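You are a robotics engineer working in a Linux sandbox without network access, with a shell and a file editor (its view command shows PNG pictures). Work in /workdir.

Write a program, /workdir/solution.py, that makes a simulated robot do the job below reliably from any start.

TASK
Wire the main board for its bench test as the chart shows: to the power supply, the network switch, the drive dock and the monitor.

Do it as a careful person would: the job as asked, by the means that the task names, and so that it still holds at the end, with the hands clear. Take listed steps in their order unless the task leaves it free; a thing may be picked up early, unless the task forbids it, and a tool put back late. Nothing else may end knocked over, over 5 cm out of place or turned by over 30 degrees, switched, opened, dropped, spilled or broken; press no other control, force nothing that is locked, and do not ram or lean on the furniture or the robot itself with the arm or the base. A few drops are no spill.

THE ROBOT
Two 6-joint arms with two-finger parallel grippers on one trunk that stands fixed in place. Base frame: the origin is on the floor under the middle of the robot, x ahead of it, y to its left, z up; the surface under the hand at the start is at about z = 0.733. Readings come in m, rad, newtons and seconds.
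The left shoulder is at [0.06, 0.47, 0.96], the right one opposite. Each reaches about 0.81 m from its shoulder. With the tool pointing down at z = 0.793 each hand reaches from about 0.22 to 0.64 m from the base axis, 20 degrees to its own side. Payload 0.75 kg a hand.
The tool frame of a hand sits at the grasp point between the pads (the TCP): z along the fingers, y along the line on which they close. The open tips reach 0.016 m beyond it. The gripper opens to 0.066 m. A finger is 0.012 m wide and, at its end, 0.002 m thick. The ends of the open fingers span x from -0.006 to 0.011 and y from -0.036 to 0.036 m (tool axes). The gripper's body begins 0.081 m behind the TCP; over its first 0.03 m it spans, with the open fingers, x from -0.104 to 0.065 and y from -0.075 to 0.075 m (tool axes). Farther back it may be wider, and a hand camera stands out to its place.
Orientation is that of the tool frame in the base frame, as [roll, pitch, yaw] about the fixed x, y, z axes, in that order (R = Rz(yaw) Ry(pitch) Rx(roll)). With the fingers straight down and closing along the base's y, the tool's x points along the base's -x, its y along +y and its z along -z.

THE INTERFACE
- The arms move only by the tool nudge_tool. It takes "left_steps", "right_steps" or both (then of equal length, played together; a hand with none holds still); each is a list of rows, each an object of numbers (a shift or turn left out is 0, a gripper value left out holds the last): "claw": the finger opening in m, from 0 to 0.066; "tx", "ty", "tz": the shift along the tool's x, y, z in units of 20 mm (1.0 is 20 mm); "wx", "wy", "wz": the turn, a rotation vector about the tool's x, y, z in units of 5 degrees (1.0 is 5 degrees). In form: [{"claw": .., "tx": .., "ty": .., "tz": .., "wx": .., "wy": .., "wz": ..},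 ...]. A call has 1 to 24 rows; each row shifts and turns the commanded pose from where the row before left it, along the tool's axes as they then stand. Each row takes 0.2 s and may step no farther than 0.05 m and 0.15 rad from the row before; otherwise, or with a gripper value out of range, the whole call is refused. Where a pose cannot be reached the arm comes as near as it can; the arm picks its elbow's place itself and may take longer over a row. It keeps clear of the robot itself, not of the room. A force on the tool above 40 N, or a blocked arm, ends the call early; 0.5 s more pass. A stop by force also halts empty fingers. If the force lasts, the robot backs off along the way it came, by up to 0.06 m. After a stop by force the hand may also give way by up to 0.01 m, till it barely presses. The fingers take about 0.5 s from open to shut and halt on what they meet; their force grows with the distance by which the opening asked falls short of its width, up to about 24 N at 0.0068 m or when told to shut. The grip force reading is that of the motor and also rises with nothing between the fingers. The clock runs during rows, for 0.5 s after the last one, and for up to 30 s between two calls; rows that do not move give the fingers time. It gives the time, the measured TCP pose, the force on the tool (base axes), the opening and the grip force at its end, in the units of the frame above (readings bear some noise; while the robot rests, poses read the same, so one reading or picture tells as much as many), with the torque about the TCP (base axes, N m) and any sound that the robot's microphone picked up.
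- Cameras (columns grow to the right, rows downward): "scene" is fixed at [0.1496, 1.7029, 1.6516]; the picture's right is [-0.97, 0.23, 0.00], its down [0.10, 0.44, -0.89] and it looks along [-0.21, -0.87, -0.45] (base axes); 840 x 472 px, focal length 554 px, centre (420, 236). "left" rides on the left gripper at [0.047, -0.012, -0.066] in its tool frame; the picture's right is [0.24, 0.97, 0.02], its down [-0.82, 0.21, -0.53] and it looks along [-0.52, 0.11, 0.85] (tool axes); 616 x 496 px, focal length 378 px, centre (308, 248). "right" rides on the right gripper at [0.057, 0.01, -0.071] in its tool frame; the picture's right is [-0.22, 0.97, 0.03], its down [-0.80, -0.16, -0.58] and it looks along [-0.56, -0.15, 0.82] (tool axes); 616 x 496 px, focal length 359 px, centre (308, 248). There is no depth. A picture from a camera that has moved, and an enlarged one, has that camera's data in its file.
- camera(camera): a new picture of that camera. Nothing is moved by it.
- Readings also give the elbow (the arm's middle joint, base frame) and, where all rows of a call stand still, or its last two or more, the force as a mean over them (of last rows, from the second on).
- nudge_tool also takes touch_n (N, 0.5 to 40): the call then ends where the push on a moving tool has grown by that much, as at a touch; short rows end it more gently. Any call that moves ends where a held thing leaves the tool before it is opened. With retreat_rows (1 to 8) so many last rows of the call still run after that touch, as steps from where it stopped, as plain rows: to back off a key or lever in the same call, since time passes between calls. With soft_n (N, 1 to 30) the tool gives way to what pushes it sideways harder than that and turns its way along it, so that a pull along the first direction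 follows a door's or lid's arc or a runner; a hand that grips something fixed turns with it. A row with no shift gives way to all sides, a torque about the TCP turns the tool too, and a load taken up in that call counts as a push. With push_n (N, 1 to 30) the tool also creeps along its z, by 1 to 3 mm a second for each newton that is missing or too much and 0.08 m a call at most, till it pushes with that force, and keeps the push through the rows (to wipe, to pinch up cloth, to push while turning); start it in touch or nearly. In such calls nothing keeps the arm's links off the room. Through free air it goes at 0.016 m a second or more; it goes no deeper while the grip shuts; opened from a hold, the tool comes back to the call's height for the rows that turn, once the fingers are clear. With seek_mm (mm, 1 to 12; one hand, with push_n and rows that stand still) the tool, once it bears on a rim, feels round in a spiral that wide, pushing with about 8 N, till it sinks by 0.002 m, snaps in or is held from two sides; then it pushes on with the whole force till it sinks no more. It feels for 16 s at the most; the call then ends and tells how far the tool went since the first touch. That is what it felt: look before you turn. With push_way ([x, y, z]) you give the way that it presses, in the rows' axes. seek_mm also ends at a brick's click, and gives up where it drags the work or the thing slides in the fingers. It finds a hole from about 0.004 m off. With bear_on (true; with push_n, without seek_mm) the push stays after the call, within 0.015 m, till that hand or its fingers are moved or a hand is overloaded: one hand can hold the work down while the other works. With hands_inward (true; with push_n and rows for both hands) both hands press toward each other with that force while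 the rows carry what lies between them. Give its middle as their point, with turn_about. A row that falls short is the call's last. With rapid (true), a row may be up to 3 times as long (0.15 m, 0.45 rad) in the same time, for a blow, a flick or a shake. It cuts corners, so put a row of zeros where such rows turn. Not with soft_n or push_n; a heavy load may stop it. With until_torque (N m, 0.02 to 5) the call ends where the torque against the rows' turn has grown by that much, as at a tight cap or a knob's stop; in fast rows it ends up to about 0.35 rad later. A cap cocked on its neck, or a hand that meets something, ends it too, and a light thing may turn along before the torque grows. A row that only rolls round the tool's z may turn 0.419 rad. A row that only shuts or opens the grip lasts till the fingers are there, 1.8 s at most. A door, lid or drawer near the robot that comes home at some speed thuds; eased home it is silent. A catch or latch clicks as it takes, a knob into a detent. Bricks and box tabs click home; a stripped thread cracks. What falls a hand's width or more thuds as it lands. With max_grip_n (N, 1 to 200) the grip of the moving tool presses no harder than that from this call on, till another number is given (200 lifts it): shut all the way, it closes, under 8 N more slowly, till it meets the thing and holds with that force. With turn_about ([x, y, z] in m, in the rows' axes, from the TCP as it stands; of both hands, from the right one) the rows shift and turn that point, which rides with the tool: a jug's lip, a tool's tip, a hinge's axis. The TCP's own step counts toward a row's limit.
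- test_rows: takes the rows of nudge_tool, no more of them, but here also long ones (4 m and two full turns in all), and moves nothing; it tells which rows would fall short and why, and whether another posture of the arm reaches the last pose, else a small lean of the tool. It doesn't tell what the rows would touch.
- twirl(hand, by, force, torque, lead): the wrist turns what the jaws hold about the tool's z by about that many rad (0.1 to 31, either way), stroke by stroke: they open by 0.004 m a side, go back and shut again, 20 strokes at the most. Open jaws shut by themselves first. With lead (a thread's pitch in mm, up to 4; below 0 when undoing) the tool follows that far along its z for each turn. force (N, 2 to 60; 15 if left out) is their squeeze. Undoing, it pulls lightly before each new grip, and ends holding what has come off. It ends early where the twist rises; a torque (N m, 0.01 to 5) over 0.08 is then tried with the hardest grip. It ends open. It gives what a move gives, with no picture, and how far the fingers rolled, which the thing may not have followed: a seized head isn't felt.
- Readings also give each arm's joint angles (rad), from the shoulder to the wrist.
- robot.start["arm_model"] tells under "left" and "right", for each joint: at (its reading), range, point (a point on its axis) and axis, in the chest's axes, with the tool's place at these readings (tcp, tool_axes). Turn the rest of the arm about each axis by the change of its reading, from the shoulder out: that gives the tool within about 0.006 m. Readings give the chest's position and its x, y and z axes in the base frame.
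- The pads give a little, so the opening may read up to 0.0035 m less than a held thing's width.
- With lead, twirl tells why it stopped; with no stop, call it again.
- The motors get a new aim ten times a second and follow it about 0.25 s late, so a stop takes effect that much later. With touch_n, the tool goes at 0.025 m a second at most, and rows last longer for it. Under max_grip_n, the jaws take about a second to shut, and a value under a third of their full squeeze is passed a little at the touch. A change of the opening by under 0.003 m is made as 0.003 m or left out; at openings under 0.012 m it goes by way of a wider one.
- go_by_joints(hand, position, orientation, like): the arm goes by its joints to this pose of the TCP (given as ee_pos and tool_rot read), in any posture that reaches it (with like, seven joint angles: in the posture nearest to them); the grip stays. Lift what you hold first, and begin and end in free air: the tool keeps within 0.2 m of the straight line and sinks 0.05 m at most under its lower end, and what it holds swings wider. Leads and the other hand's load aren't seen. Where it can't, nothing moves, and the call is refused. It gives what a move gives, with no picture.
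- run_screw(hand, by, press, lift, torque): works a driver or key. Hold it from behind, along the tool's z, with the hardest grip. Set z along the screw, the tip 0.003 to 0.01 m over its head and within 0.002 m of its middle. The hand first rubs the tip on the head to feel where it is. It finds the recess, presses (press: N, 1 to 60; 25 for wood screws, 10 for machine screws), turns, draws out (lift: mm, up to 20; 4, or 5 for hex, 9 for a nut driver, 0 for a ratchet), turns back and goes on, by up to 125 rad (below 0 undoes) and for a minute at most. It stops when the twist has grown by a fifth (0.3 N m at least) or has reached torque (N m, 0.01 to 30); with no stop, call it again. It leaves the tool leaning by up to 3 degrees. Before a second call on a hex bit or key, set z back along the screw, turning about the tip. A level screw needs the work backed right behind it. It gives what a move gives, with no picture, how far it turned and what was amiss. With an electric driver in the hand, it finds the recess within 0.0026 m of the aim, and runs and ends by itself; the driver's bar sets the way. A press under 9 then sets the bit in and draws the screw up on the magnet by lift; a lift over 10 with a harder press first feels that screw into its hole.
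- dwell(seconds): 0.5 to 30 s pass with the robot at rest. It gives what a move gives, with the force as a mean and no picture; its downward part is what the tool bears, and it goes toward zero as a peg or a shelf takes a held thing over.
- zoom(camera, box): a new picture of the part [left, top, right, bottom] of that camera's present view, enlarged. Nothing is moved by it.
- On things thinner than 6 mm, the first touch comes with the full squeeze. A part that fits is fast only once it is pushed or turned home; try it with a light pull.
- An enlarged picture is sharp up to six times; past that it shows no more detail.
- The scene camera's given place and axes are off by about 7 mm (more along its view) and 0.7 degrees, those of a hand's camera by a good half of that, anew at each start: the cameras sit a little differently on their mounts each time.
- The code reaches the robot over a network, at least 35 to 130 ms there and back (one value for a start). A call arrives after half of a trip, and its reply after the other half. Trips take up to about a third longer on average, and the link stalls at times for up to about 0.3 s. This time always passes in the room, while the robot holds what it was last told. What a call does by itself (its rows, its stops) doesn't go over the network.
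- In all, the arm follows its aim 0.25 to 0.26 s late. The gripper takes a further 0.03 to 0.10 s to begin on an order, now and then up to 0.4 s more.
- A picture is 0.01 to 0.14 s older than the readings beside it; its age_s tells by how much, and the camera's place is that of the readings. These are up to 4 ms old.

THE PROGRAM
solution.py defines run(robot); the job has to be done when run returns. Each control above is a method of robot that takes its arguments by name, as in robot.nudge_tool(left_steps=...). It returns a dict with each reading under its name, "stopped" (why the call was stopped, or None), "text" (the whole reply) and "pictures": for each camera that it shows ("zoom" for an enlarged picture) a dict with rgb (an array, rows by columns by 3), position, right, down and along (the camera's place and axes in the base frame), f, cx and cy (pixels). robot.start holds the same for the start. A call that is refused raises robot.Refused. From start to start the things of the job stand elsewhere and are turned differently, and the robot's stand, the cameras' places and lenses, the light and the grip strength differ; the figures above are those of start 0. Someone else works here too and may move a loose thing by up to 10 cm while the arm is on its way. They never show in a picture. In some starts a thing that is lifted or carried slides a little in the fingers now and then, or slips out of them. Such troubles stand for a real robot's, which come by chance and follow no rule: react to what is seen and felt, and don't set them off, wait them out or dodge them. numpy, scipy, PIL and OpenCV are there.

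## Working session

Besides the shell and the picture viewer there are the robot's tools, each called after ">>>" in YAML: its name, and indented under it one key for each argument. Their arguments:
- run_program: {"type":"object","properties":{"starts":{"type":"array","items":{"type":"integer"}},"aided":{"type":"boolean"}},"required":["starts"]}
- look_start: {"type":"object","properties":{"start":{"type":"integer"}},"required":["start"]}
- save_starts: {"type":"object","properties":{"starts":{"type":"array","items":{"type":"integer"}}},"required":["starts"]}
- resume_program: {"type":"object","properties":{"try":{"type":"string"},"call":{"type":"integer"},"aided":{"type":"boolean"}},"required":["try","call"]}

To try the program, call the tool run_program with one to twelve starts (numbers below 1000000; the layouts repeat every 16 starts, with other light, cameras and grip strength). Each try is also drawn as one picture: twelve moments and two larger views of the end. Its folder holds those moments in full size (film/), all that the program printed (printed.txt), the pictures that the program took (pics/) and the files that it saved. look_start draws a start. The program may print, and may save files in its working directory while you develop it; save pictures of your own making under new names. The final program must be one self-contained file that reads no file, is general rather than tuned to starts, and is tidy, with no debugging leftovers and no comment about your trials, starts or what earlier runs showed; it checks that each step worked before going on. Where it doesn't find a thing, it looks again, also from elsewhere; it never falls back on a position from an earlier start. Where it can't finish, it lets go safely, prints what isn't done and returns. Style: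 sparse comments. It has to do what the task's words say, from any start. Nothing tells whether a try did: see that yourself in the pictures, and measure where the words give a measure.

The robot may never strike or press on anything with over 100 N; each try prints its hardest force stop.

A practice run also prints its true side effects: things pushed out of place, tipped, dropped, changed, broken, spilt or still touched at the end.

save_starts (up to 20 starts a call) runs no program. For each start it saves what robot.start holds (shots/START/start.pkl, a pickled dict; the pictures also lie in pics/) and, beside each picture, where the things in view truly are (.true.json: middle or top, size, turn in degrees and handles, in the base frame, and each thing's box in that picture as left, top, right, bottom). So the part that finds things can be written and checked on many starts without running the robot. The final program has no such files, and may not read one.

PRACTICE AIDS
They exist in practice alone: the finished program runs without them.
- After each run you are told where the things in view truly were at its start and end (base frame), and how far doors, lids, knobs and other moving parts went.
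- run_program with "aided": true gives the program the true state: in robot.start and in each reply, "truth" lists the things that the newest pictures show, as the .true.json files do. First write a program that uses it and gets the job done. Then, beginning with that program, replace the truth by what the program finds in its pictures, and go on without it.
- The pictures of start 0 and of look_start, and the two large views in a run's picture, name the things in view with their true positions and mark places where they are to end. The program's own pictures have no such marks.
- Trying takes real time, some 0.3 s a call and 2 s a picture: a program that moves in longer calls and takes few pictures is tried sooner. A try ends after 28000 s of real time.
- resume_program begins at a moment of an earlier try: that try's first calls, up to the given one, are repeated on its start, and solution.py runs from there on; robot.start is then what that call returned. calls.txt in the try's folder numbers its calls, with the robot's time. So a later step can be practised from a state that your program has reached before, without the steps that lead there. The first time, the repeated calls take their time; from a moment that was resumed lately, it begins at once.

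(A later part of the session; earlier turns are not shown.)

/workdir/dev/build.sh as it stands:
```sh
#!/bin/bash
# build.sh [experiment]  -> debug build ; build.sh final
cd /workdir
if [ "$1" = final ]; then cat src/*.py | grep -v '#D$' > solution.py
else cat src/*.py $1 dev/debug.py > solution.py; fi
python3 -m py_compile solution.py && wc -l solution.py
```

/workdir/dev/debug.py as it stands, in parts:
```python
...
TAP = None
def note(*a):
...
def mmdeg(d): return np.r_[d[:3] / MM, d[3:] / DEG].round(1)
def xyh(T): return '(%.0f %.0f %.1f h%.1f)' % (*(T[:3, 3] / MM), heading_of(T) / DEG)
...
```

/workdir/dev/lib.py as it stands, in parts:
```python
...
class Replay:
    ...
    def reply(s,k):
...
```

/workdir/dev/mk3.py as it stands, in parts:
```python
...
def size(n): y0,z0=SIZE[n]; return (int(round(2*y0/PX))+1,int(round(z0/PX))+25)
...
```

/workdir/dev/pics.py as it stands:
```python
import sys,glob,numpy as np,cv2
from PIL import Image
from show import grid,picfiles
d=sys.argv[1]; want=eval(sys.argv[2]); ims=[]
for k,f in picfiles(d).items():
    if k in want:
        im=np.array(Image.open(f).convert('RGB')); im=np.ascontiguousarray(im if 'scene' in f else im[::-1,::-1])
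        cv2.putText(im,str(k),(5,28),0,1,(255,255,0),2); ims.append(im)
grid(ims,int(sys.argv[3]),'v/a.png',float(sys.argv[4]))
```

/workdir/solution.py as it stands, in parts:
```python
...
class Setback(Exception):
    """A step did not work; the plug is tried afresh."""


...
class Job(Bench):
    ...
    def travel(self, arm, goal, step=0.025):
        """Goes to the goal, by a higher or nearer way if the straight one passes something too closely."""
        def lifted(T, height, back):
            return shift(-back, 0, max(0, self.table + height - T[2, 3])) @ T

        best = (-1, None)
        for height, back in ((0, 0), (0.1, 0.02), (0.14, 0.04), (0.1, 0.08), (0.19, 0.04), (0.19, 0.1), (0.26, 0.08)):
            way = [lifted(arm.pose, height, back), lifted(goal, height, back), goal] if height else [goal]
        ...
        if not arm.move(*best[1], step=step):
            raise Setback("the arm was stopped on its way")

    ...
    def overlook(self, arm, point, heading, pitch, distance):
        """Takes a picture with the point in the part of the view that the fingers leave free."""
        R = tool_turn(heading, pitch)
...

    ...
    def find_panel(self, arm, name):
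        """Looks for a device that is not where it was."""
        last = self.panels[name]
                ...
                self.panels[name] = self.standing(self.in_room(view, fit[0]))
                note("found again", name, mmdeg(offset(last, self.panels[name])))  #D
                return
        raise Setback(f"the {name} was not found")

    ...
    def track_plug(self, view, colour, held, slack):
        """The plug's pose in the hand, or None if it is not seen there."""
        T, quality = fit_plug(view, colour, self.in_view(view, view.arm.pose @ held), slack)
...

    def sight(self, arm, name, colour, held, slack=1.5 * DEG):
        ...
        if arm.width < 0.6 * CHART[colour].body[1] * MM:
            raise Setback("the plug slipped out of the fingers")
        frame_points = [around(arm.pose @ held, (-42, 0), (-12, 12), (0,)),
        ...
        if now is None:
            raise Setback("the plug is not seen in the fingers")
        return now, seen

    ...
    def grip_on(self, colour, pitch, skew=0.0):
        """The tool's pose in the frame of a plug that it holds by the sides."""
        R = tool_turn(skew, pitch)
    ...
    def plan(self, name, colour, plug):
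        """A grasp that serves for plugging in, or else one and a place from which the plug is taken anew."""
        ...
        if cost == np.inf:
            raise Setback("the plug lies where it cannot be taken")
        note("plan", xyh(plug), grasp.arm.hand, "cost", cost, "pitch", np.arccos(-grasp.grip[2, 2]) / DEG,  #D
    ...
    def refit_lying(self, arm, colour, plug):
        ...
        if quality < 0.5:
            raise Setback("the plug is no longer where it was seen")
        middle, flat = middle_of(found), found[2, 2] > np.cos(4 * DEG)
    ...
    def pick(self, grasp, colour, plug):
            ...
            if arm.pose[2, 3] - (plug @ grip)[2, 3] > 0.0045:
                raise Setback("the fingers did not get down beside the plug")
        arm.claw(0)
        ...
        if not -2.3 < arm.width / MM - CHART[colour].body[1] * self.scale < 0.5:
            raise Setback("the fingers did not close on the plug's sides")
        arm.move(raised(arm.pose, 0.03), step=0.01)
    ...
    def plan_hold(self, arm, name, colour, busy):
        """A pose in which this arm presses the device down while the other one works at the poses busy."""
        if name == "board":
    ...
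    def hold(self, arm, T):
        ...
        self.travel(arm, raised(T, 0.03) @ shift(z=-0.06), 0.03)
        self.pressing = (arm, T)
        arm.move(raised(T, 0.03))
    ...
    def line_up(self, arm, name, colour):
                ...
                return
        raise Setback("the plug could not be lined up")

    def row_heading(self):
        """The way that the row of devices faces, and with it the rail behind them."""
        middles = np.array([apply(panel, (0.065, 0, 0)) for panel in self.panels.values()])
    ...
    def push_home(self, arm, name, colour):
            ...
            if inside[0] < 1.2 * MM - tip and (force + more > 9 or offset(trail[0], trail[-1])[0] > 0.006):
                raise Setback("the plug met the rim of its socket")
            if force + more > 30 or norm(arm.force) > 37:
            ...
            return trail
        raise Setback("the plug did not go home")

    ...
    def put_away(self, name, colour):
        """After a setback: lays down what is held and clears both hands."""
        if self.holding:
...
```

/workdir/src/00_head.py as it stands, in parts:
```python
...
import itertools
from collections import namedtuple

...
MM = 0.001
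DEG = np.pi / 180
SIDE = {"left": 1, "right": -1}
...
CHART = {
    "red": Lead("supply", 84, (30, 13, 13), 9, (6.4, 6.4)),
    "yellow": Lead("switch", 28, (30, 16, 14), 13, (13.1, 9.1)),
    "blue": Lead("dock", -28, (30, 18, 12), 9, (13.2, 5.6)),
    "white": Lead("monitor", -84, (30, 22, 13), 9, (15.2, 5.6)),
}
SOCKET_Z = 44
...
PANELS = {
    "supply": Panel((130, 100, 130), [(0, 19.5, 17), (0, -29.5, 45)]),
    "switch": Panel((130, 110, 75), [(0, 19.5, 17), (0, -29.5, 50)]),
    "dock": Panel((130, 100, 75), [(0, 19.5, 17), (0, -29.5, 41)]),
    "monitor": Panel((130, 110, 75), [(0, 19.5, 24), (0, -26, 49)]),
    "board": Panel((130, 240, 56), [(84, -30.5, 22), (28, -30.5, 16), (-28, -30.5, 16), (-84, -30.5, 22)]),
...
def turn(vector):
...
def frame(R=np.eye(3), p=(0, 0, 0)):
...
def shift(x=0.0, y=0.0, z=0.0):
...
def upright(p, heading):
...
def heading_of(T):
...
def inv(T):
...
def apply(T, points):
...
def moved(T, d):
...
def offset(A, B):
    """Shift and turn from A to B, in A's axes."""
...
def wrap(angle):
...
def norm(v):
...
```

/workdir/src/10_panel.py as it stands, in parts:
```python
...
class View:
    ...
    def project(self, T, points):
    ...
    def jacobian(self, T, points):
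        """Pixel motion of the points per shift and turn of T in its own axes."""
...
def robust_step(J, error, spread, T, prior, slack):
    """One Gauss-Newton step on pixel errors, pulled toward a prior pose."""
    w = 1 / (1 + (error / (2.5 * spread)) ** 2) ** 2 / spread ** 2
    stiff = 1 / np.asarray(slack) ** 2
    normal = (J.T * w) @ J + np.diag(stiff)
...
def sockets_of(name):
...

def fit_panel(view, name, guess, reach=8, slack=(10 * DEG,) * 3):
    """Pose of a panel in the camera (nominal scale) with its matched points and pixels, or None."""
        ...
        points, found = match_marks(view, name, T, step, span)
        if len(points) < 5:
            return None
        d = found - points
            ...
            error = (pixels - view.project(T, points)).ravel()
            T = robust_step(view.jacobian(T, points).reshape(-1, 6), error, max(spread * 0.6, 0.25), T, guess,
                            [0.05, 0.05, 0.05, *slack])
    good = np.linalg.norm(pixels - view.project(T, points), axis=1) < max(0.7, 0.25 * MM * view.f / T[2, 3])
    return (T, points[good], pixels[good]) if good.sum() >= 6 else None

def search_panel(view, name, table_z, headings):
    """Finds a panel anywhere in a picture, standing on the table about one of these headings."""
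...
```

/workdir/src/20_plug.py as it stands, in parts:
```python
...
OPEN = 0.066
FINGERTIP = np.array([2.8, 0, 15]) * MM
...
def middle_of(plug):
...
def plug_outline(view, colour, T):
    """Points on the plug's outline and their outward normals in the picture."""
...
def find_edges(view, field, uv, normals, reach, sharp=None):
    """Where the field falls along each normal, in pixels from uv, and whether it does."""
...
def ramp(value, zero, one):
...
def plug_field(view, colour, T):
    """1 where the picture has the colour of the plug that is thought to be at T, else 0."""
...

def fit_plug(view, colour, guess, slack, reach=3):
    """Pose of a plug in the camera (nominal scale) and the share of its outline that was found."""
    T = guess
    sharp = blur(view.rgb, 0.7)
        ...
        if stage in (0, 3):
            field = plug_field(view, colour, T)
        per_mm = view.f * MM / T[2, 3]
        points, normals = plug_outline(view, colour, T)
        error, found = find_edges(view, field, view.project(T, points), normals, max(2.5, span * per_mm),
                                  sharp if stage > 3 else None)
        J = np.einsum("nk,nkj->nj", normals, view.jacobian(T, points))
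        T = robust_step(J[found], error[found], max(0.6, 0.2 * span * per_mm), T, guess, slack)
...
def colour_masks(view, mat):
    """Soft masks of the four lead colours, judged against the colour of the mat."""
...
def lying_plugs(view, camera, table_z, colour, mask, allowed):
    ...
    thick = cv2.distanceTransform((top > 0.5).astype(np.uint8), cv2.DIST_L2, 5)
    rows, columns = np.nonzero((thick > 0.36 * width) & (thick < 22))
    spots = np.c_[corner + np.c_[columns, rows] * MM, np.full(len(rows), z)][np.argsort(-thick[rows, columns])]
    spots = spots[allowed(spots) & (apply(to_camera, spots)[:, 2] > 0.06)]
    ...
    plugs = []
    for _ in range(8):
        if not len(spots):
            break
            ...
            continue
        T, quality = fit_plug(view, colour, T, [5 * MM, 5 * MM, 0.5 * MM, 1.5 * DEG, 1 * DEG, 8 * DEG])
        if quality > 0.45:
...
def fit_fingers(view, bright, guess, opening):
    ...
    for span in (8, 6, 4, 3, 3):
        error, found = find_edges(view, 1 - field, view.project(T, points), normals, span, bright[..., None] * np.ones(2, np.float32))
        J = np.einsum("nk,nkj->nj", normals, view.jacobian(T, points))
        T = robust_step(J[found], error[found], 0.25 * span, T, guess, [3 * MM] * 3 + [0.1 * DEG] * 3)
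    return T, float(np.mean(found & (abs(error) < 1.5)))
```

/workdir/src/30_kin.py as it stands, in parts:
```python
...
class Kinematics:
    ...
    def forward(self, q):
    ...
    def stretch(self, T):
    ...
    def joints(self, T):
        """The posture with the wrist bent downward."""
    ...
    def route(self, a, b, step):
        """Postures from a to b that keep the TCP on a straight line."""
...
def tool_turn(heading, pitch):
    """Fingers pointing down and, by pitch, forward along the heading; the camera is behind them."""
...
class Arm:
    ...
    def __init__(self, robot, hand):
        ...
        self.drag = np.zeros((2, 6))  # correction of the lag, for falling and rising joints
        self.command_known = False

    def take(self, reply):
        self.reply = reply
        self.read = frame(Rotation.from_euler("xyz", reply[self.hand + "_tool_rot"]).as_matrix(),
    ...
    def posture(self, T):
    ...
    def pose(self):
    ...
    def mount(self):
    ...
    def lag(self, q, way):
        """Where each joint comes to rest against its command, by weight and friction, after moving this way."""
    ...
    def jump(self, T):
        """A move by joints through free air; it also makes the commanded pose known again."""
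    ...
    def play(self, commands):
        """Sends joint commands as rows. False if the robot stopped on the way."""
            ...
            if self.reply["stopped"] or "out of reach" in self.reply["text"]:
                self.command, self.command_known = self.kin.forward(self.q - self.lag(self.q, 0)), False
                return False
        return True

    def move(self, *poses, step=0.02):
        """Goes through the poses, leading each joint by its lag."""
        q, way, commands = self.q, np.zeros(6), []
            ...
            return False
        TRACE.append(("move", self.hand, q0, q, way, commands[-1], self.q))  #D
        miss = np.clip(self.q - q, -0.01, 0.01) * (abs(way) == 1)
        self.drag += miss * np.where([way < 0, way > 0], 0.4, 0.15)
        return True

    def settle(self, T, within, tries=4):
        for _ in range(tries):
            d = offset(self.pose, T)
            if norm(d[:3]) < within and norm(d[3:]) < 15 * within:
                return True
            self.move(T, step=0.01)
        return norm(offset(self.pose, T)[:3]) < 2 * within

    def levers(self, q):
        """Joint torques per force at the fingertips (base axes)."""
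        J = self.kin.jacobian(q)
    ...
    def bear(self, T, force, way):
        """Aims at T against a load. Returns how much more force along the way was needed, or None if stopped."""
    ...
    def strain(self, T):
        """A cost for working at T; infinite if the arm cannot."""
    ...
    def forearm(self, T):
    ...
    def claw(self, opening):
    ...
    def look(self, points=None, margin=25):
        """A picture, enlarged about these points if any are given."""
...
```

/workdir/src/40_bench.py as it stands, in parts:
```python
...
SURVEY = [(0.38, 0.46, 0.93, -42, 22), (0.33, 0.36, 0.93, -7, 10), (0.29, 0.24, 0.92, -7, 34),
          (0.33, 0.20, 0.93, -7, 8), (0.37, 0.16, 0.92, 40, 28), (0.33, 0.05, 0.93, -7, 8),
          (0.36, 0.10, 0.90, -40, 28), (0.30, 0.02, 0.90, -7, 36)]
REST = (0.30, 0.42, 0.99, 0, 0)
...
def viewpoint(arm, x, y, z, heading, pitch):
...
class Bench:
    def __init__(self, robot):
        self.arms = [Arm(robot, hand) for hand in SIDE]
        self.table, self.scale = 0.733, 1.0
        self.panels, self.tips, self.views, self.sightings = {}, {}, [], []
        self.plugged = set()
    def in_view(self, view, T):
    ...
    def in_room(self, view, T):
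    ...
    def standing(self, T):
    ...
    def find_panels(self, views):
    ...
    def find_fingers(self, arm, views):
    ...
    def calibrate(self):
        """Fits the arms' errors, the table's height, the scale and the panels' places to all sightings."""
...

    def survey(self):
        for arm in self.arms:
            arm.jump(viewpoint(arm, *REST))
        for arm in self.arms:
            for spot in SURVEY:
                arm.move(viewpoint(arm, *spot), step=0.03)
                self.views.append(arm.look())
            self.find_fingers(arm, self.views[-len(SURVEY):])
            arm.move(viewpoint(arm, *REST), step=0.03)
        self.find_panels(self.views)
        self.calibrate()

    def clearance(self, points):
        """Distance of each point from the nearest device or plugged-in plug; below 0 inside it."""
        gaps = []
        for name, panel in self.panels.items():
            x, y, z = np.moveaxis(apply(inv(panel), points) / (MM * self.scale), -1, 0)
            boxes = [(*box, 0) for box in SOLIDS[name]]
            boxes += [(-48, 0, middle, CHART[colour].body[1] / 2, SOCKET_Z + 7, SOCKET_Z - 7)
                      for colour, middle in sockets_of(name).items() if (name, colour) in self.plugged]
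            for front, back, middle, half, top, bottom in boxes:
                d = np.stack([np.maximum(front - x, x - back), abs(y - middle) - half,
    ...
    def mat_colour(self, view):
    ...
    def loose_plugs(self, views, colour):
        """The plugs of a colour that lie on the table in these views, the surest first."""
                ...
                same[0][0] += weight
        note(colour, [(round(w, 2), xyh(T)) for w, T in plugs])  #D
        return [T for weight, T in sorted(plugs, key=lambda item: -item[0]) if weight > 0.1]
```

View /workdir/v/a.png

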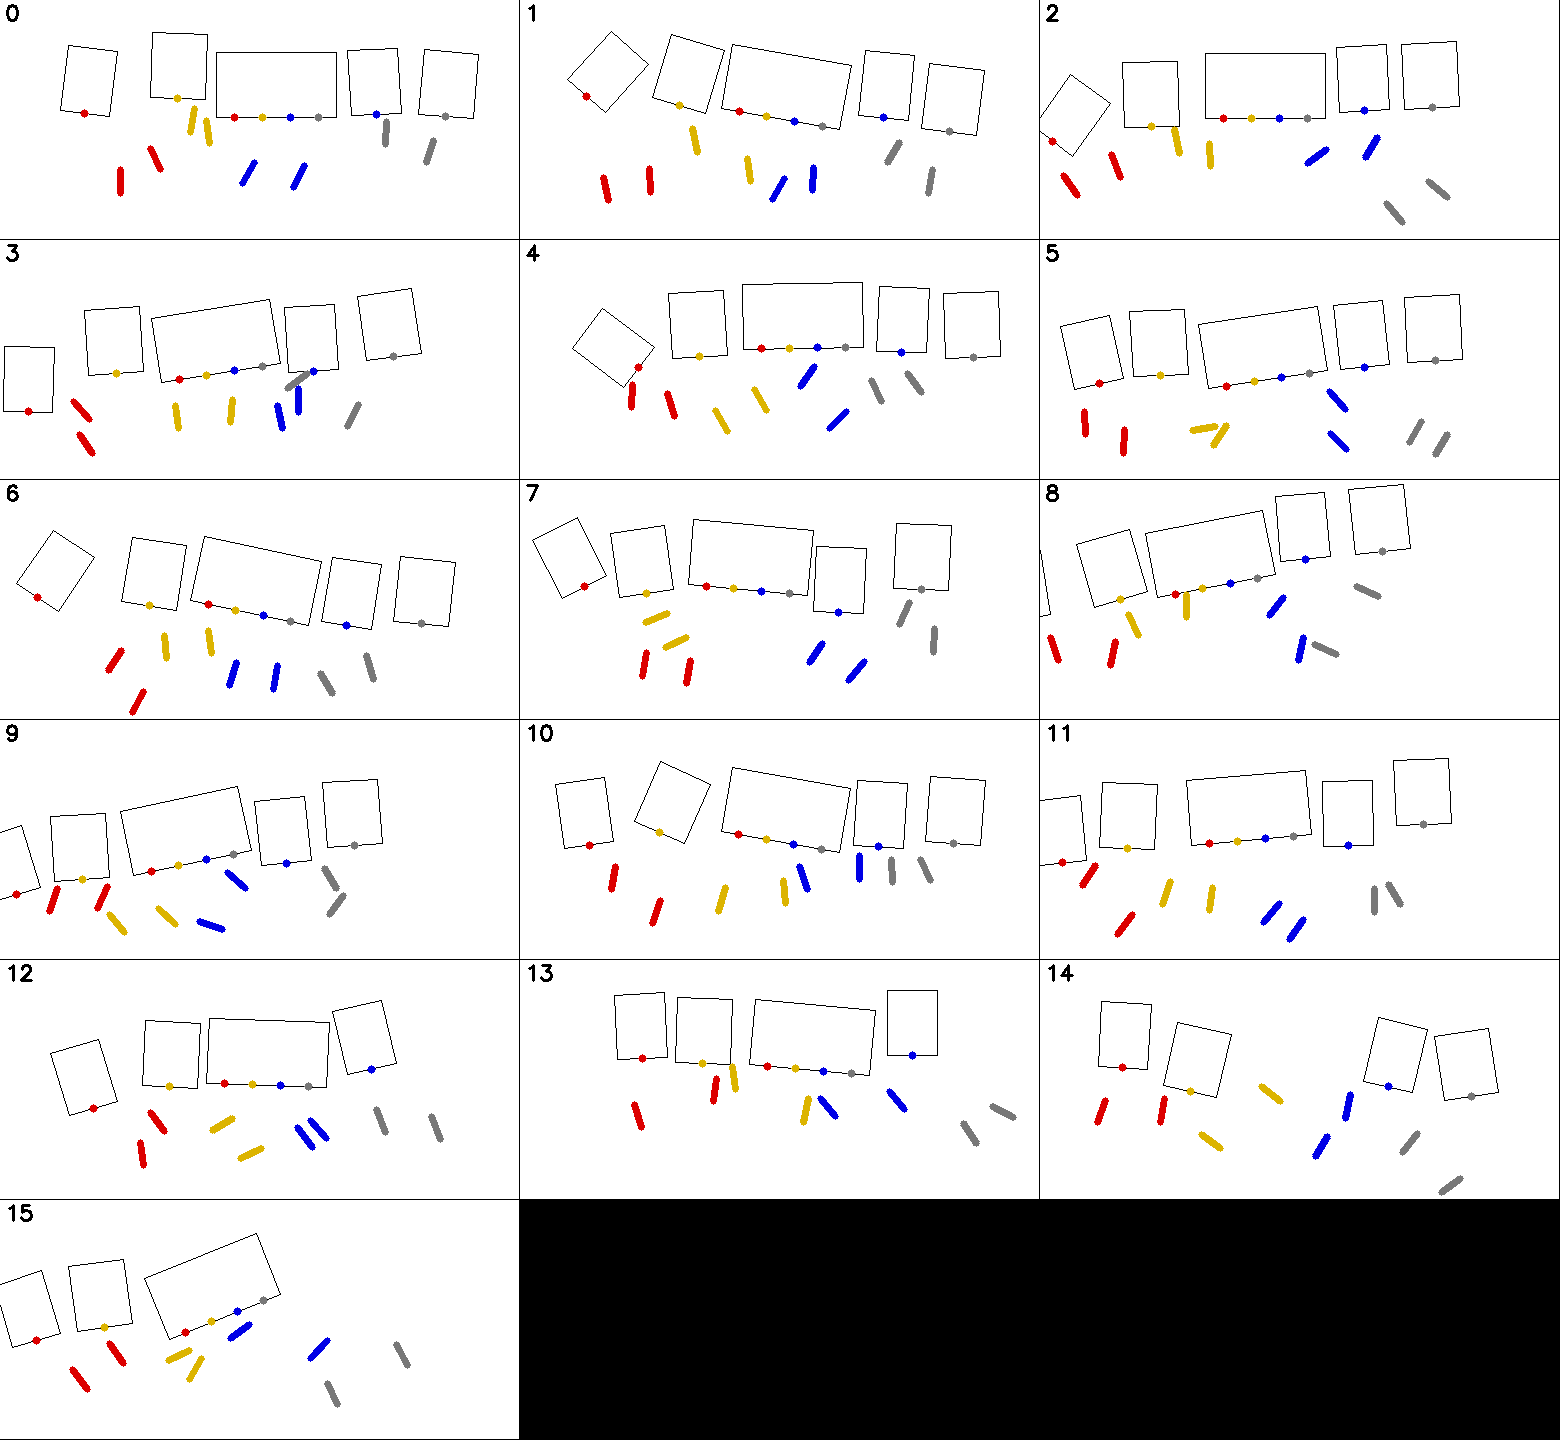

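```bash
cd /workdir && rm -f v/a.png && python3 dev/pics.py runs/013_start0 '[131,159,476,482,498,500,502,520]' 4 0.75
```

```text
(no output)
```

View /workdir/v/a.png

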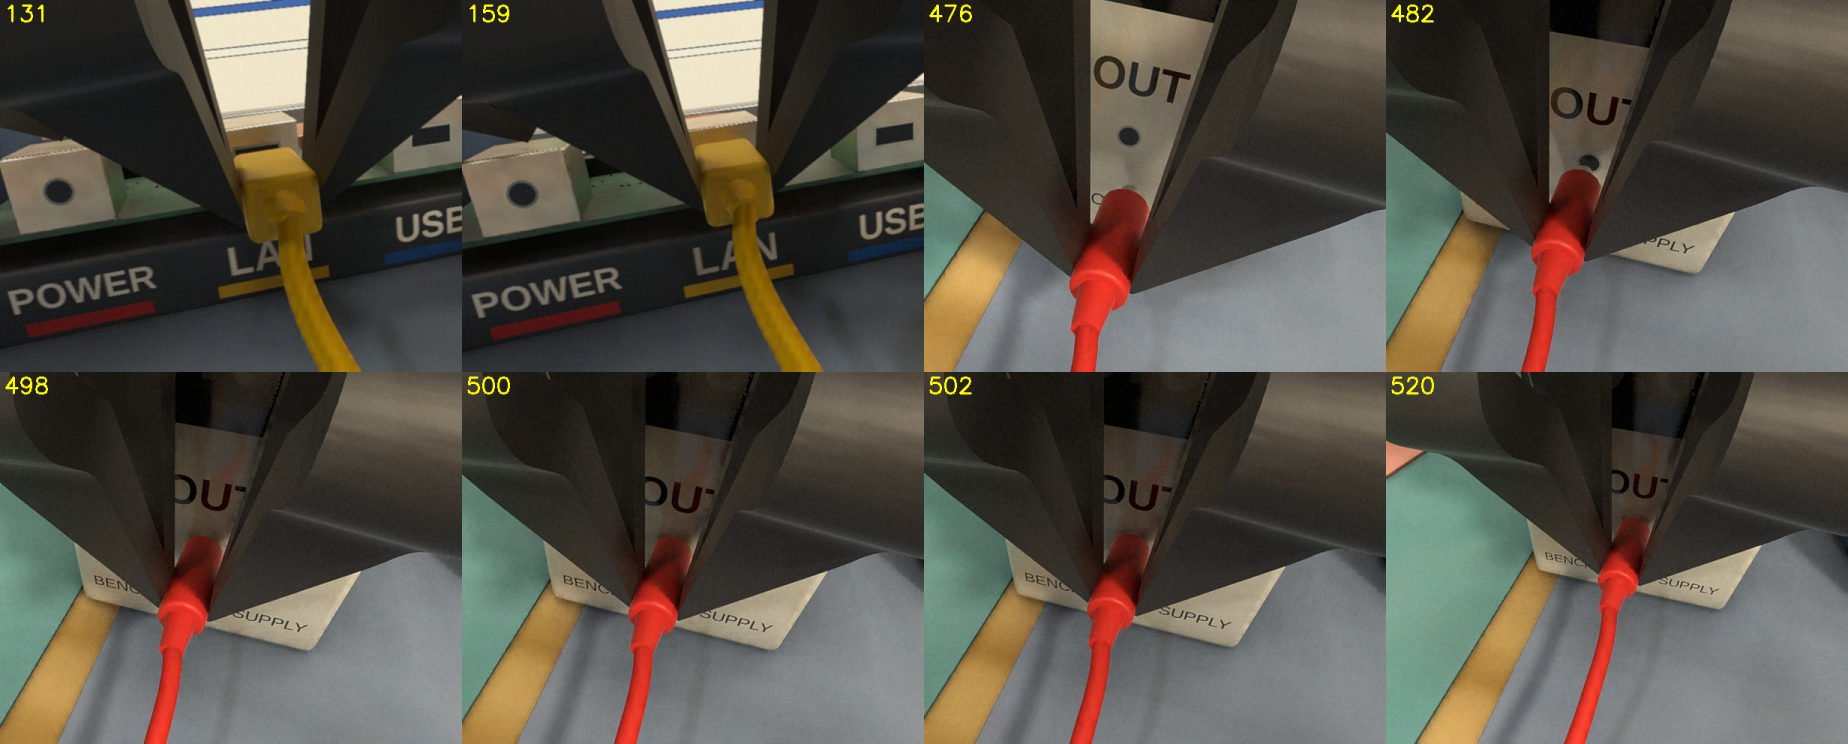

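```bash
cd /workdir/dev && cat > t.py <<'E'
exec(open('lib.py').read())
os.chdir('/workdir')
R=Replay('runs/013_start0'); B=Bench(R)
for a in B.arms:
    M=[t for t in R.trace if t[0]=='move' and t[1]==a.hand]
    d=np.array([(a.kin.forward(t[6])[:3,3]-a.kin.forward(t[3])[:3,3])/MM for t in M])
    print(a.hand,len(M)); 
    print(' '.join('%.1f'%x for x in np.linalg.norm(d,axis=1)[:(75 if a.hand=='left' else 130)]))
    if a.hand=='right': print([(i,x.round(0)) for i,x in enumerate(d) if norm(x)>3.5][-25:])
E
python3 t.py; grep -n -i 'go_by' ../runs/013_start0/calls.txt
```

```text
left 292
0.9 0.9 1.1 1.1 0.9 1.5 0.9 1.1 1.5 0.8 1.2 1.2 0.5 0.7 3.1 0.7 0.8 0.7 1.0 0.5 1.2 1.4 1.6 1.3 1.7 1.8 1.1 2.6 2.6 2.3 3.0 1.7 2.7 2.7 1.8 1.3 1.6 1.9 60.4 7.6 31.5 35.7 34.2 30.0 27.0 23.9 19.8 16.7 13.2 12.3 10.0 21.0 8.0 5.5 13.3 8.4 9.5 9.3 7.4 7.4 7.0 5.4 10.0 4.7 8.9 4.5 5.7 7.0 2.0 6.1 4.7 4.4 4.9 0.9 9.4
right 210
1.0 2.1 1.8 0.5 0.4 1.0 0.5 0.6 0.8 1.1 1.3 1.9 1.7 0.9 0.9 3.7 2.9 0.9 1.9 1.8 0.3 1.1 1.3 1.8 1.1 0.9 1.6 0.8 3.5 1.6 1.4 1.2 0.9 0.3 1.6 1.0 1.3 1.7 2.8 2.7 0.8 0.6 2.8 1.4 0.9 1.6 0.9 0.6 1.4 0.7 0.8 1.7 1.8 1.1 5.7 1.3 4.0 1.6 1.8 1.1 0.6 1.9 1.0 1.9 1.7 1.2 0.4 1.0 3.0 2.6 6.4 4.5 2.5 2.3 4.9 1.7 0.6 2.6 2.9 1.9 1.6 1.5 0.7 3.0 2.9 4.0 2.1 0.6 0.8 1.3 0.5 1.5 1.2 1.0 1.7 1.3 2.0 1.7 1.5 1.4 1.6 0.7 1.5 0.9 3.5 2.0 1.6 2.9 1.7 1.1 2.5 1.1 2.0 1.7 1.3 0.8 1.5 2.1 1.0 1.7 0.9 0.4 2.1 1.0 0.6 1.3 1.0 1.0 0.9 1.0
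[(15, array([-1., -1., -3.])), (54, array([-1., -2., -5.])), (56, array([ 1.,  1., -4.])), (70, array([-4.,  2.,  5.])), (71, array([-3.,  2.,  3.])), (74, array([0., 0., 5.])), (85, array([-1., -1., -4.])), (104, array([ 2., -3., -1.])), (169, array([-1., -3., -4.])), (170, array([ 11., -32., -11.])), (172, array([-3., -1., -2.])), (180, array([4., 4., 5.])), (184, array([3., 5., 5.])), (186, array([1., 3., 3.])), (191, array([ 4.,  3., 11.])), (192, array([5., 4., 9.])), (193, array([-3.,  3., -2.])), (195, array([5., 4., 7.])), (196, array([6., 3., 7.])), (197, array([5., 3., 7.])), (198, array([-3., -3., -4.])), (199, array([ -1.,  -3., -10.])), (200, array([-1., -4., -3.])), (201, array([-4., -3., -8.])), (202, array([-3.,  0., -3.]))]
1:1 2.2 s go_by_joints
2:2 3.8 s go_by_joints
398:398 374.7 s go_by_joints
```

```bash
cd /workdir && cp -r src /tmp/src_013 && python3 - <<'E'
def sub(f,a,b):
    s=open(f).read(); assert s.count(a)==1,(f,a,s.count(a)); open(f,'w').write(s.replace(a,b))
f='src/00_head.py'
sub(f,"from collections import namedtuple","from collections import Counter, namedtuple")
f='src/10_panel.py'
sub(f,"def fit_panel(view, name, guess, reach=8, slack=(10 * DEG,) * 3):","def fit_panel(view, name, guess, reach=8, slack=(50, 50, 50, 10, 10, 10), least=6):")
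sub(f,"        if len(points) < 5:\n","        if len(points) < min(least, 5):\n")
sub(f,"""            T = robust_step(view.jacobian(T, points).reshape(-1, 6), error, max(spread * 0.6, 0.25), T, guess,
                            [0.05, 0.05, 0.05, *slack])
""","""            T = robust_step(view.jacobian(T, points).reshape(-1, 6), error, max(spread * 0.6, 0.25), T, guess, slack)
""")
sub(f,"if good.sum() >= 6 else None","if good.sum() >= least else None")
sub(f,'''pulled toward a prior pose."""''','''pulled toward a prior pose that has this slack in mm and degrees."""''')
sub(f,"stiff = 1 / np.asarray(slack) ** 2","stiff = 1 / (np.repeat([MM, DEG], 3) * slack) ** 2")
f='src/20_plug.py'
sub(f,'''def fit_plug(view, colour, guess, slack, reach=3):
    """Pose of a plug in the camera (nominal scale) and the share of its outline that was found."""
''','''def fit_plug(view, colour, guess, slack, reach=3, rear_only=False, mask=0):
    """Pose of a plug in the camera (nominal scale) and the share of its outline that was found.

    Near a socket only the rear is of use, because the front merges with its reflection.
    """
''')
sub(f,"            field = plug_field(view, colour, T)\n","            field = np.maximum(plug_field(view, colour, T), mask if colour == \"white\" else 0)\n")
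sub(f,"""        points, normals = plug_outline(view, colour, T)
        error, found""","""        points, normals = plug_outline(view, colour, T)
        if rear_only:
            points, normals = (part[points[:, 0] < -0.011] for part in (points, normals))
        error, found""")
sub(f,"fit_plug(view, colour, T, [5 * MM, 5 * MM, 0.5 * MM, 1.5 * DEG, 1 * DEG, 8 * DEG])","fit_plug(view, colour, T, (5, 5, 0.5, 1.5, 1, 8), mask=mask)")
sub(f,"[3 * MM] * 3 + [0.1 * DEG] * 3)","(3, 3, 3, 0.1, 0.1, 0.1))")
sub(f,"    rows, columns = np.nonzero((thick > 0.36 * width) & (thick < 22))\n",
"""    thickest = cv2.dilate(thick, np.ones((15, 15)))
    rows, columns = np.nonzero((thick > 0.33 * width) & (thick > thickest - 1) & (thickest < 20))
""")
sub(f,"    for _ in range(8):\n        if not len(spots)","    for _ in range(12):\n        if not len(spots)")
sub(f,"""        error, found = find_edges(view, 1 - field, view.project(T, points), normals, span, bright[..., None] * np.ones(2, np.float32))
""","""        error, found = find_edges(view, 1 - field, view.project(T, points), normals, span, np.dstack([bright] * 2))
""")
f='src/30_kin.py'
sub(f,"        self.command_known = False\n\n    def take","        self.command_known = False\n        self.other = None\n\n    def take")
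sub(f,"""                self.command, self.command_known = self.kin.forward(self.q - self.lag(self.q, 0)), False
""","""                self.other.take(self.reply)
                for arm in (self, self.other):
                    arm.command, arm.command_known = arm.kin.forward(arm.q - arm.lag(arm.q, 0)), False
""")
sub(f,'''    def move(self, *poses, step=0.02):
        """Goes through the poses, leading each joint by its lag."""''','''    def move(self, *poses, step=0.02, free=True):
        """Goes through the poses, leading each joint by its lag, which moves through free air refine."""''')
sub(f,"""        miss = np.clip(self.q - q, -0.01, 0.01) * (abs(way) == 1)
        self.drag += miss * np.where([way < 0, way > 0], 0.4, 0.15)
""","""        if free and self.command_known:
            miss = np.clip(self.q - q, -0.005, 0.005) * (abs(way) == 1)
            self.drag = np.clip(self.drag + miss * np.where([way < 0, way > 0], 0.4, 0.15), -0.012, 0.012)
""")
sub(f,"""TRACE.append(("move", self.hand, q0, q, way, commands[-1], self.q))""","""TRACE.append(("move", self.hand, q0, q, way, commands[-1], self.q, free, self.command_known, len(TAP.calls) if TAP else 0))""")
sub(f,"""    def settle(self, T, within, tries=4):
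        for _ in range(tries):
            d = offset(self.pose, T)
            if norm(d[:3]) < within and norm(d[3:]) < 15 * within:
                return True
            self.move(T, step=0.01)
        return norm(offset(self.pose, T)[:3]) < 2 * within
""","""    def settle(self, T, within, tries=4):
        drag = self.drag
        for _ in range(tries):
            d = offset(self.pose, T)
            if norm(d[:3]) < within and norm(d[3:]) < 15 * within:
                break
            self.move(T, step=0.01)
        if norm(offset(self.pose, T)[:3]) > 2 * within:
            self.drag = drag
""")
f='src/40_bench.py'
sub(f,"""        self.table, self.scale = 0.733, 1.0
""","""        self.arms[0].other, self.arms[1].other = self.arms[::-1]
        self.table, self.scale = 0.733, 1.0
""")
sub(f,"""    def survey(self):
        for arm in self.arms:
            arm.jump(viewpoint(arm, *REST))
        for arm in self.arms:
            for spot in SURVEY:
                arm.move(viewpoint(arm, *spot), step=0.03)
                self.views.append(arm.look())
            self.find_fingers(arm, self.views[-len(SURVEY):])
            arm.move(viewpoint(arm, *REST), step=0.03)
        self.find_panels(self.views)
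        self.calibrate()
""","""    def survey(self):
        \"\"\"Looks over the bench with both hands, again from elsewhere if a device is missed.\"\"\"
        for arm in self.arms:
            arm.jump(viewpoint(arm, *REST))
        for change in ((0, 0, 0, 0, 0), (-0.04, 0.1, 0, 12, 0), (-0.02, 0.05, 0.02, -15, 5)):
            views = []
            for arm in self.arms:
                for spot in SURVEY:
                    arm.move(viewpoint(arm, *np.add(spot, change)), step=0.03)
                    views.append(arm.look())
                self.find_fingers(arm, views[-len(SURVEY):])
                arm.move(viewpoint(arm, *REST), step=0.03)
            self.views += views
            self.find_panels(views)
            if len(self.panels) == len(PANELS):
                self.calibrate()
                note("survey", self.table / MM, self.scale * 100, Counter(s.view.arm.hand[0] + s.name for s in self.sightings).most_common(), len(self.tips))  #D
                note({name: xyh(T) for name, T in self.panels.items()})  #D
                return True
        return False
""")
sub(f,"""        note(colour, [(round(w, 2), xyh(T)) for w, T in plugs])  #D
""","""        note(colour, [("%.2f" % w, xyh(T)) for w, T in plugs])  #D
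""")
E
cat > src/50_job.py <<'E'


# ---------------------------------------------------------------- the job

UP = np.array([0.0, 0.0, 1.0])
End = namedtuple("End", "name colour")
Grasp = namedtuple("Grasp", "cost arm grip opening squared")
ENDS = [End(name, colour) for colour in ("yellow", "blue", "red", "white") for name in ("board", CHART[colour].device)]
# The outer leads have to cross the inner ones to reach the board; they go on top.
CROSSES = {End("board", "red"): "yellow", End("board", "white"): "blue"}


class Setback(Exception):
    """A step did not work; the plug is tried afresh."""


def around(T, xs, ys, zs):
    return apply(T, np.array(list(itertools.product(xs, ys, zs))) * MM)


def raised(T, height):
    return shift(z=height) @ T


def levelled(T):
    return upright(T[:3, 3], heading_of(T))


def apart(A, B):
    return norm(middle_of(A) - middle_of(B))


class Job(Bench):
    def __init__(self, robot):
        super().__init__(robot)
        self.loose = {}  # where the plug for each socket was last seen lying
        self.ajar = {}  # how far a plug that sticks in its socket is from home
        self.trails = {name: [] for name in PANELS}
        self.tries, self.shifted = Counter(), Counter()
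        self.carrier = self.held = self.pressing = None

    # ------------------------------------------------------------ moving about

    def gap_to_other(self, arm, T, opening, its_pose=None):
        other = arm.other
        its_pose = other.pose if its_pose is None else its_pose
        if norm(its_pose[:3, 3] - T[:3, 3]) > 0.5:
            return 0.2
        mine = ((arm.body(T, opening), 0), (arm.forearm(T), 0.04))
        its = ((other.body(its_pose, other.width), 0), (other.forearm(its_pose), 0.04))
        return min(cKDTree(a).query(b)[0].min() - ra - rb for a, ra in mine for b, rb in its)

    def gap(self, arm, T, opening):
        body = arm.body(T, opening)
        if arm is self.carrier:
            body = np.vstack([body, around(T @ self.held, (12, -40), (-8, 8), (-6,))])
        return min(self.clearance(body).min(), self.clearance(arm.forearm(T)).min() - 0.035)

    def path(self, arm, poses, step):
        postures = [arm.kin.joints(T) for T in [arm.pose, *poses]]
        return [arm.kin.forward(q) for a, b in itertools.pairwise(postures) for q in arm.kin.route(a, b, step)]

    def travel(self, arm, goal, step=0.025):
        """Goes to the goal, by a higher or nearer way if the straight one passes something too closely."""
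        def lifted(T, height, back):
            return shift(-back, 0, max(0, self.table + height - T[2, 3])) @ T

        best = (-1, None)
        for height, back in ((0, 0), (0.1, 0.02), (0.14, 0.04), (0.1, 0.08), (0.19, 0.04), (0.19, 0.1), (0.26, 0.08)):
            way = [lifted(arm.pose, height, back), lifted(goal, height, back), goal] if height else [goal]
            gaps = [min(self.gap(arm, T, arm.width), self.gap_to_other(arm, T, arm.width))
                    for T in [arm.pose, *self.path(arm, way, 0.03)]]
            best = max(best, (min(gaps), way), key=lambda item: item[0])
            if min(gaps) > min(0.018, gaps[0] - 0.002, gaps[-1] - 0.002):
                break
        if height:  #D
            note("travel", arm.hand, height, back, best[0] / MM)  #D
        if arm is self.carrier:
            self.tow(arm, best[1])
        elif not arm.move(*best[1], step=step):
            raise Setback("the arm was stopped on its way")

    def tow(self, arm, poses):
        """Moves a held plug in short stretches; the soft arm falls behind at once if a lead is caught."""
        for T in self.path(arm, poses, 0.022):
            start = arm.pose
            if not arm.move(T, step=0.012, free=False):
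                raise Setback("the arm was stopped on its way")
            if norm((T - arm.pose)[:2, 3]) > 0.003:  #D
                note("  tow", (T - arm.pose)[:3, 3] / MM, (T - start)[:3, 3] / MM)  #D
            if norm((T - arm.pose)[:2, 3]) > 0.006:
                arm.move(start, free=False)
                raise Setback("a lead is caught")

    def rest(self, arm):
        goal = viewpoint(arm, *REST)
        if norm(arm.pose[:3, 3] - goal[:3, 3]) > 0.03:
            self.travel(arm, goal, 0.035)
        if not arm.command_known:
            arm.jump(goal)

    # ------------------------------------------------------------ looking

    def overlook(self, arm, point, heading, pitch, distance):
        """Takes a picture with the point in the part of the view that the fingers leave free."""
        R = tool_turn(heading, pitch)
        ray = arm.mount[:3, :3] @ [0, -0.25, 0.97]
        T = frame(R, point - R @ (arm.mount[:3, 3] + distance * ray))
        opening = arm.width if arm is self.carrier else OPEN
        for _ in range(40):
            far = arm.kin.stretch(T) > 0.85
            if not (far and arm.strain(T) > 4) and self.gap(arm, T, opening) > 0.02:
                break
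            T = shift(-0.007, 0.007 * SIDE[arm.hand] * far, 0.005) @ T
        self.rest(arm.other)
        self.travel(arm, T)
        if arm.width < opening - 0.004:
            arm.claw(opening)
        return arm.look()

    def nearer_arm(self, point):
        return self.arms[int(point[1] < 0)]

    def loose_ends(self, colour):
        ends = [end for end in ENDS if end.colour == colour and end not in self.plugged and end not in self.ajar]
        return sorted(ends, key=lambda end: self.socket(*end)[1, 3])

    def allot(self, colour, plugs):
        """Gives each loose plug of a lead its socket, so that the lead does not cross itself."""
        ends = self.loose_ends(colour)
        plugs = plugs[:len(ends)]
        if len(plugs) < len(ends):
            return False
        left = np.cross(UP, sum(T[:3, 0] for T in plugs) + (0.3, 0, 0))
        self.loose.update(zip(ends, sorted(plugs, key=lambda T: apply(T, (-0.06, 0, 0)) @ left)))
        return True

    def find_plug(self, end):
        known = self.loose.get(end)
        near = apply(self.socket(*end), (-0.12, 0, -0.04)) if known is None else middle_of(known)
        spots = [apply(self.socket(*e), (-back, side, -0.04)) for e in ENDS if e.name != "board" or e in CROSSES
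                 for back, side in ((0.06, 0), (0.18, 0.06), (0.18, -0.06))]
        spots.sort(key=lambda spot: norm(spot - near))
        views, plugs = [], []
        for k, spot in enumerate([near, near, *spots]):
            arm = self.nearer_arm(spot)
            heading = -SIDE[arm.hand] * (10, 40, -15)[(k + self.tries[end] - 1) % 3] * DEG
            views.append(self.overlook(arm, spot, heading, 0, 0.24))
            plugs = self.loose_plugs(views, end.colour)
            if self.allot(end.colour, plugs):
                return self.loose[end]
            if any(k > 5 or (known is not None and apart(T, known) < 0.012) for T in plugs):
                break
        if not plugs:
            raise Setback("its plug was not found")
        self.loose[end] = min(plugs, key=lambda T: norm(middle_of(T) - near))
        return self.loose[end]

    def find_panel(self, arm, name):
        """Looks for a device that is not where it was."""
        last = self.panels[name]
        for side, distance in ((0, 0.3), (0.09, 0.3), (-0.09, 0.3), (0, 0.38)):
            heading = np.clip(heading_of(last), -0.6, 0.6)
            view = self.overlook(arm, apply(last, (0, side, 0)), heading, 25 * DEG, distance)
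            fit = search_panel(view, name, self.table, heading_of(last) + np.array([0, 15, -15, 30, -30]) * DEG)
            if fit:
                self.panels[name] = self.standing(self.in_room(view, fit[0]))
                note("found again", name, mmdeg(offset(last, self.panels[name])))  #D
                if apart(last, self.panels[name]) > 0.03:
                    self.trails[name].clear()
                return
        raise Setback(f"the {name} was not found")

    def measure_panel(self, view, name):
        """Fits a panel that is about where it was. Returns the number of its marks that were seen."""
        fit = fit_panel(view, name, self.in_view(view, self.standing(self.panels[name])), 12, (20, 20, 2, 0.4, 0.4, 5))
        if not fit:
            return 0
        note("  panel", len(fit[1]), mmdeg(offset(self.standing(self.panels[name]), self.in_room(view, fit[0]))))  #D
        self.panels[name] = self.in_room(view, fit[0])
        return len(fit[1])

    def follow_panel(self, view, name, along, turning):
        """Updates a panel, mostly hidden by the hand, that stayed or else went along with the hand."""
        last = levelled(self.panels[name])
        fits = [fit_panel(view, name, self.in_view(view, frame(p=d) @ last), 4, (3, 3, 0.3, 0.3, 0.3, turning), 2)
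                for d in [(0, 0, 0), (*along[:2], 0)][:1 + (norm(along) > 0.0015)]]
        fit = max(filter(None, fits), key=lambda fit: len(fit[1]), default=None)
        if fit:
            self.panels[name] = self.in_room(view, fit[0])
        self.marks = len(fit[1]) if fit else 0  #D
        return bool(fit)

    def see_held(self, view, colour, slack, rear_only=False):
        """The plug's pose in the hand, or None if it is not seen there."""
        arm = view.arm
        if arm.width < 0.6 * CHART[colour].body[1] * MM:
            raise Setback("the plug slipped out of the fingers")
        T, quality = fit_plug(view, colour, self.in_view(view, arm.pose @ self.held), slack, rear_only=rear_only)
        self.quality = quality  #D
        return inv(arm.pose) @ self.in_room(view, T) if quality > 0.4 else None

    def measure_held(self, view, colour):
        held = self.see_held(view, colour, (4, 1, 4, 0.7, 8, 0.7))
        if held is None:
            raise Setback("the plug is not seen in the fingers")
        note("  in hand", self.quality, mmdeg(offset(self.held, held)))  #D
        self.held = held

    def close_up(self, arm, end):
        return arm.look(np.vstack([around(arm.pose @ self.held, (-42, 0), (-12, 12), (0,)),
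                                   around(self.socket(*end), (0,), (-60, 60), (-38, 25))]), 10)

    # ------------------------------------------------------------ choosing

    def in_the_way(self, end, plug):
        """How much a lying plug would be shut in by this end's plug and lead, once they are plugged in."""
        x, y, _ = apply(inv(self.socket(*end)), middle_of(plug)) / MM
        return ramp(abs(y) - np.interp(-x, (70, 95, 140, 170), (52, 32, 28, -10)), 10, -10)

    def next_end(self, limit):
        def trouble(end):
            others = [T for other, T in self.loose.items() if other != end]
            low, high = sorted((self.socket(*end)[1, 3], self.loose.get(end, self.socket(*end))[1, 3]))
            return (3 * sum(self.in_the_way(end, T) for T in others) + sum(low < T[1, 3] < high for T in others)
                    + 30 * any(other.colour == CROSSES.get(end) for other in todo) + 2 * (self.tries[end] // 3))

        todo = [end for end in ENDS if end not in self.plugged and self.tries[end] < limit]
        return min(todo, key=trouble, default=None)

    def grip_on(self, colour, pitch, skew=0.0):
        """The tool's pose in the frame of a plug that it holds by the sides."""
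        R = tool_turn(skew, pitch)
        height = 1.5 + 5 * np.sin(abs(pitch)) - CHART[colour].body[2] * self.scale / 2
        back = (17 + 4 * ramp(pitch, 18 * DEG, 8 * DEG)) * self.scale
        return frame(R, np.array([-back, 0, height]) * MM - R @ FINGERTIP)

    def grasps(self, colour, plug):
        width = CHART[colour].body[1] * MM * self.scale
        options = []
        for arm, pitch, skew in itertools.product(self.arms, range(-10, 45, 5), (0, 15, -15, 30, -30)):
            grip = self.grip_on(colour, pitch * DEG, skew * DEG)
            T, opening = plug @ grip, width + 0.011 + 0.0003 * abs(skew)
            cost = arm.strain(T) + abs(skew) / 8 + ((pitch - 20) / 15) ** 2
            if cost < np.inf and arm.strain(raised(T, 0.06)) < np.inf and (T @ arm.mount)[2, 3] > self.table + 0.028:
                gap = min(self.gap(arm, raised(T, height), opening) for height in (0, 0.02, 0.04))
                if gap > 0.001:
                    cost += 3 * ramp(gap, 0.01, 0)
                    options.append(Grasp(cost, arm, grip, opening, self.grip_on(colour, pitch * DEG)))
        return sorted(options, key=lambda grasp: grasp.cost)[:30]

    def plugging_cost(self, arm, end, grip):
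        socket = self.socket(*end)
        gap = self.gap(arm, socket @ grip, CHART[end.colour].body[1] * MM + 0.006)
        cost = arm.strain(socket @ shift(0.008) @ grip) + 0.5 * arm.strain(socket @ shift(-0.045) @ grip)
        if end.name != "board":
            cost += min(arm.strain(socket @ shift(0.07) @ grip), 8) / 2
        return cost + 3 * ramp(gap, 0.008, 0) if gap > 0.001 else np.inf

    def lying(self, colour, point, heading):
        return upright((*point[:2], self.table + CHART[colour].body[2] / 2 * MM * self.scale), heading)

    def crowding(self, end, place, sockets):
        nearest = min((apart(place, T) for other, T in self.loose.items() if other != end), default=1)
        room = self.clearance(around(place, (10, -15), (0,), (12,))).min()
        return (5 * ramp(nearest, 0.06, 0.03) + 10 * ramp(room, 0.025, 0.005)
                + 6 * sum(self.in_the_way(other, place) for other in sockets if other != end))

    def plans_to_plug(self, end, plug):
        """Grasps that serve for plugging in, and those with a place from which the plug is taken anew."""
        grasps = self.grasps(end.colour, plug)
        plans = [(g.cost + self.plugging_cost(g.arm, end, g.squared), g, None) for g in grasps]
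        if end not in self.ajar and all(plan[0] > 7 for plan in plans):
            socket = self.socket(*end)
            finals = [(arm, self.grip_on(end.colour, p * DEG)) for arm in self.arms for p in range(5, 40, 5)]
            finals = [(self.plugging_cost(arm, end, grip), arm, grip) for arm, grip in finals]
            for back, side, swing in itertools.product((0.07, 0.1, 0.13), (0, 0.03, -0.03), (0, 0.3, -0.3)):
                place = self.lying(end.colour, apply(socket, (-back, side, 0)), heading_of(socket) + swing)
                then = min(cost + arm.strain(place @ grip) for cost, arm, grip in finals) + abs(swing)
                then += 5 * apart(place, plug) + self.crowding(end, place, self.plugged) + 5 * (1 + self.shifted[end])
                plans += [(g.cost + g.arm.strain(place @ g.squared) + then, g, place) for g in grasps[:6]]
        return plans

    def plans_to_clear(self, end, plug):
        """Grasps with a place where the plug is out of the way of the other leads."""
        grasps, plans = self.grasps(end.colour, plug)[:6], []
        outward = self.socket(CHART[end.colour].device if end in CROSSES else end.name, end.colour)[1, 3]
        for back, side in itertools.product((0, 0.025, 0.05, 0.075), np.arange(-0.12, 0.121, 0.012)):
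            place = self.lying(end.colour, plug[:2, 3] + (-back, side), heading_of(plug) / 2)
            cost = self.crowding(end, place, set(ENDS) - set(CROSSES) | self.plugged)
            cost += 25 * apart(place, plug) + 20 * abs(place[1, 3] - outward)
            plans += [(g.cost + g.arm.strain(place @ g.squared) + cost, g, place) for g in grasps]
        return plans

    def choose(self, plans):
        cost, grasp, place = min(plans, key=lambda plan: plan[0], default=(np.inf, None, None))
        if cost == np.inf:
            raise Setback("the plug lies where it cannot be taken")
        note("plan", grasp.arm.hand, "cost", cost, "pitch", np.arccos(-grasp.grip[2, 2]) / DEG,  #D
             "open", grasp.opening / MM, "place " + xyh(place) if place is not None else "")  #D
        return grasp, place

    # ------------------------------------------------------------ taking and laying down

    def refit_lying(self, arm, colour, plug):
        view = arm.look(around(plug, (-50, 20), (-22, 22), (0,)))
        slack = (5, 5, 5, 0.1 if colour == "red" else 6, 5, 8)
        mask = colour_masks(view, self.mat_colour(view))[colour]
        T, quality = fit_plug(view, colour, self.in_view(view, plug), slack, 4, mask=mask)
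        found = self.in_room(view, T)
        note("  lying", quality, mmdeg(offset(plug, found)))  #D
        if quality < 0.5:
            raise Setback("the plug is no longer where it was seen")
        middle, flat = middle_of(found), found[2, 2] > np.cos(4 * DEG)
        above = middle[2] - self.lying(colour, middle, 0)[2, 3]
        if above < 0 or (flat and above < 0.003):
            ray = middle - view.pose[:3, 3]
            middle = middle - ray * (above - np.clip(above / 2, -0.0005, 0.0005)) / ray[2]
        return (upright(middle, heading_of(found)) if flat else frame(found[:3, :3], middle)) @ shift(15 * MM)

    def hover(self, grasp, plug):
        self.rest(grasp.arm.other)
        grasp.arm.claw(grasp.opening)
        self.travel(grasp.arm, raised(plug @ grasp.grip, 0.07))
        grasp.arm.move(raised(plug @ grasp.grip, 0.04))

    def close_on(self, grasp, colour, plug):
        arm = grasp.arm
        arm.settle(plug @ grasp.grip, 1.2 * MM, 3)
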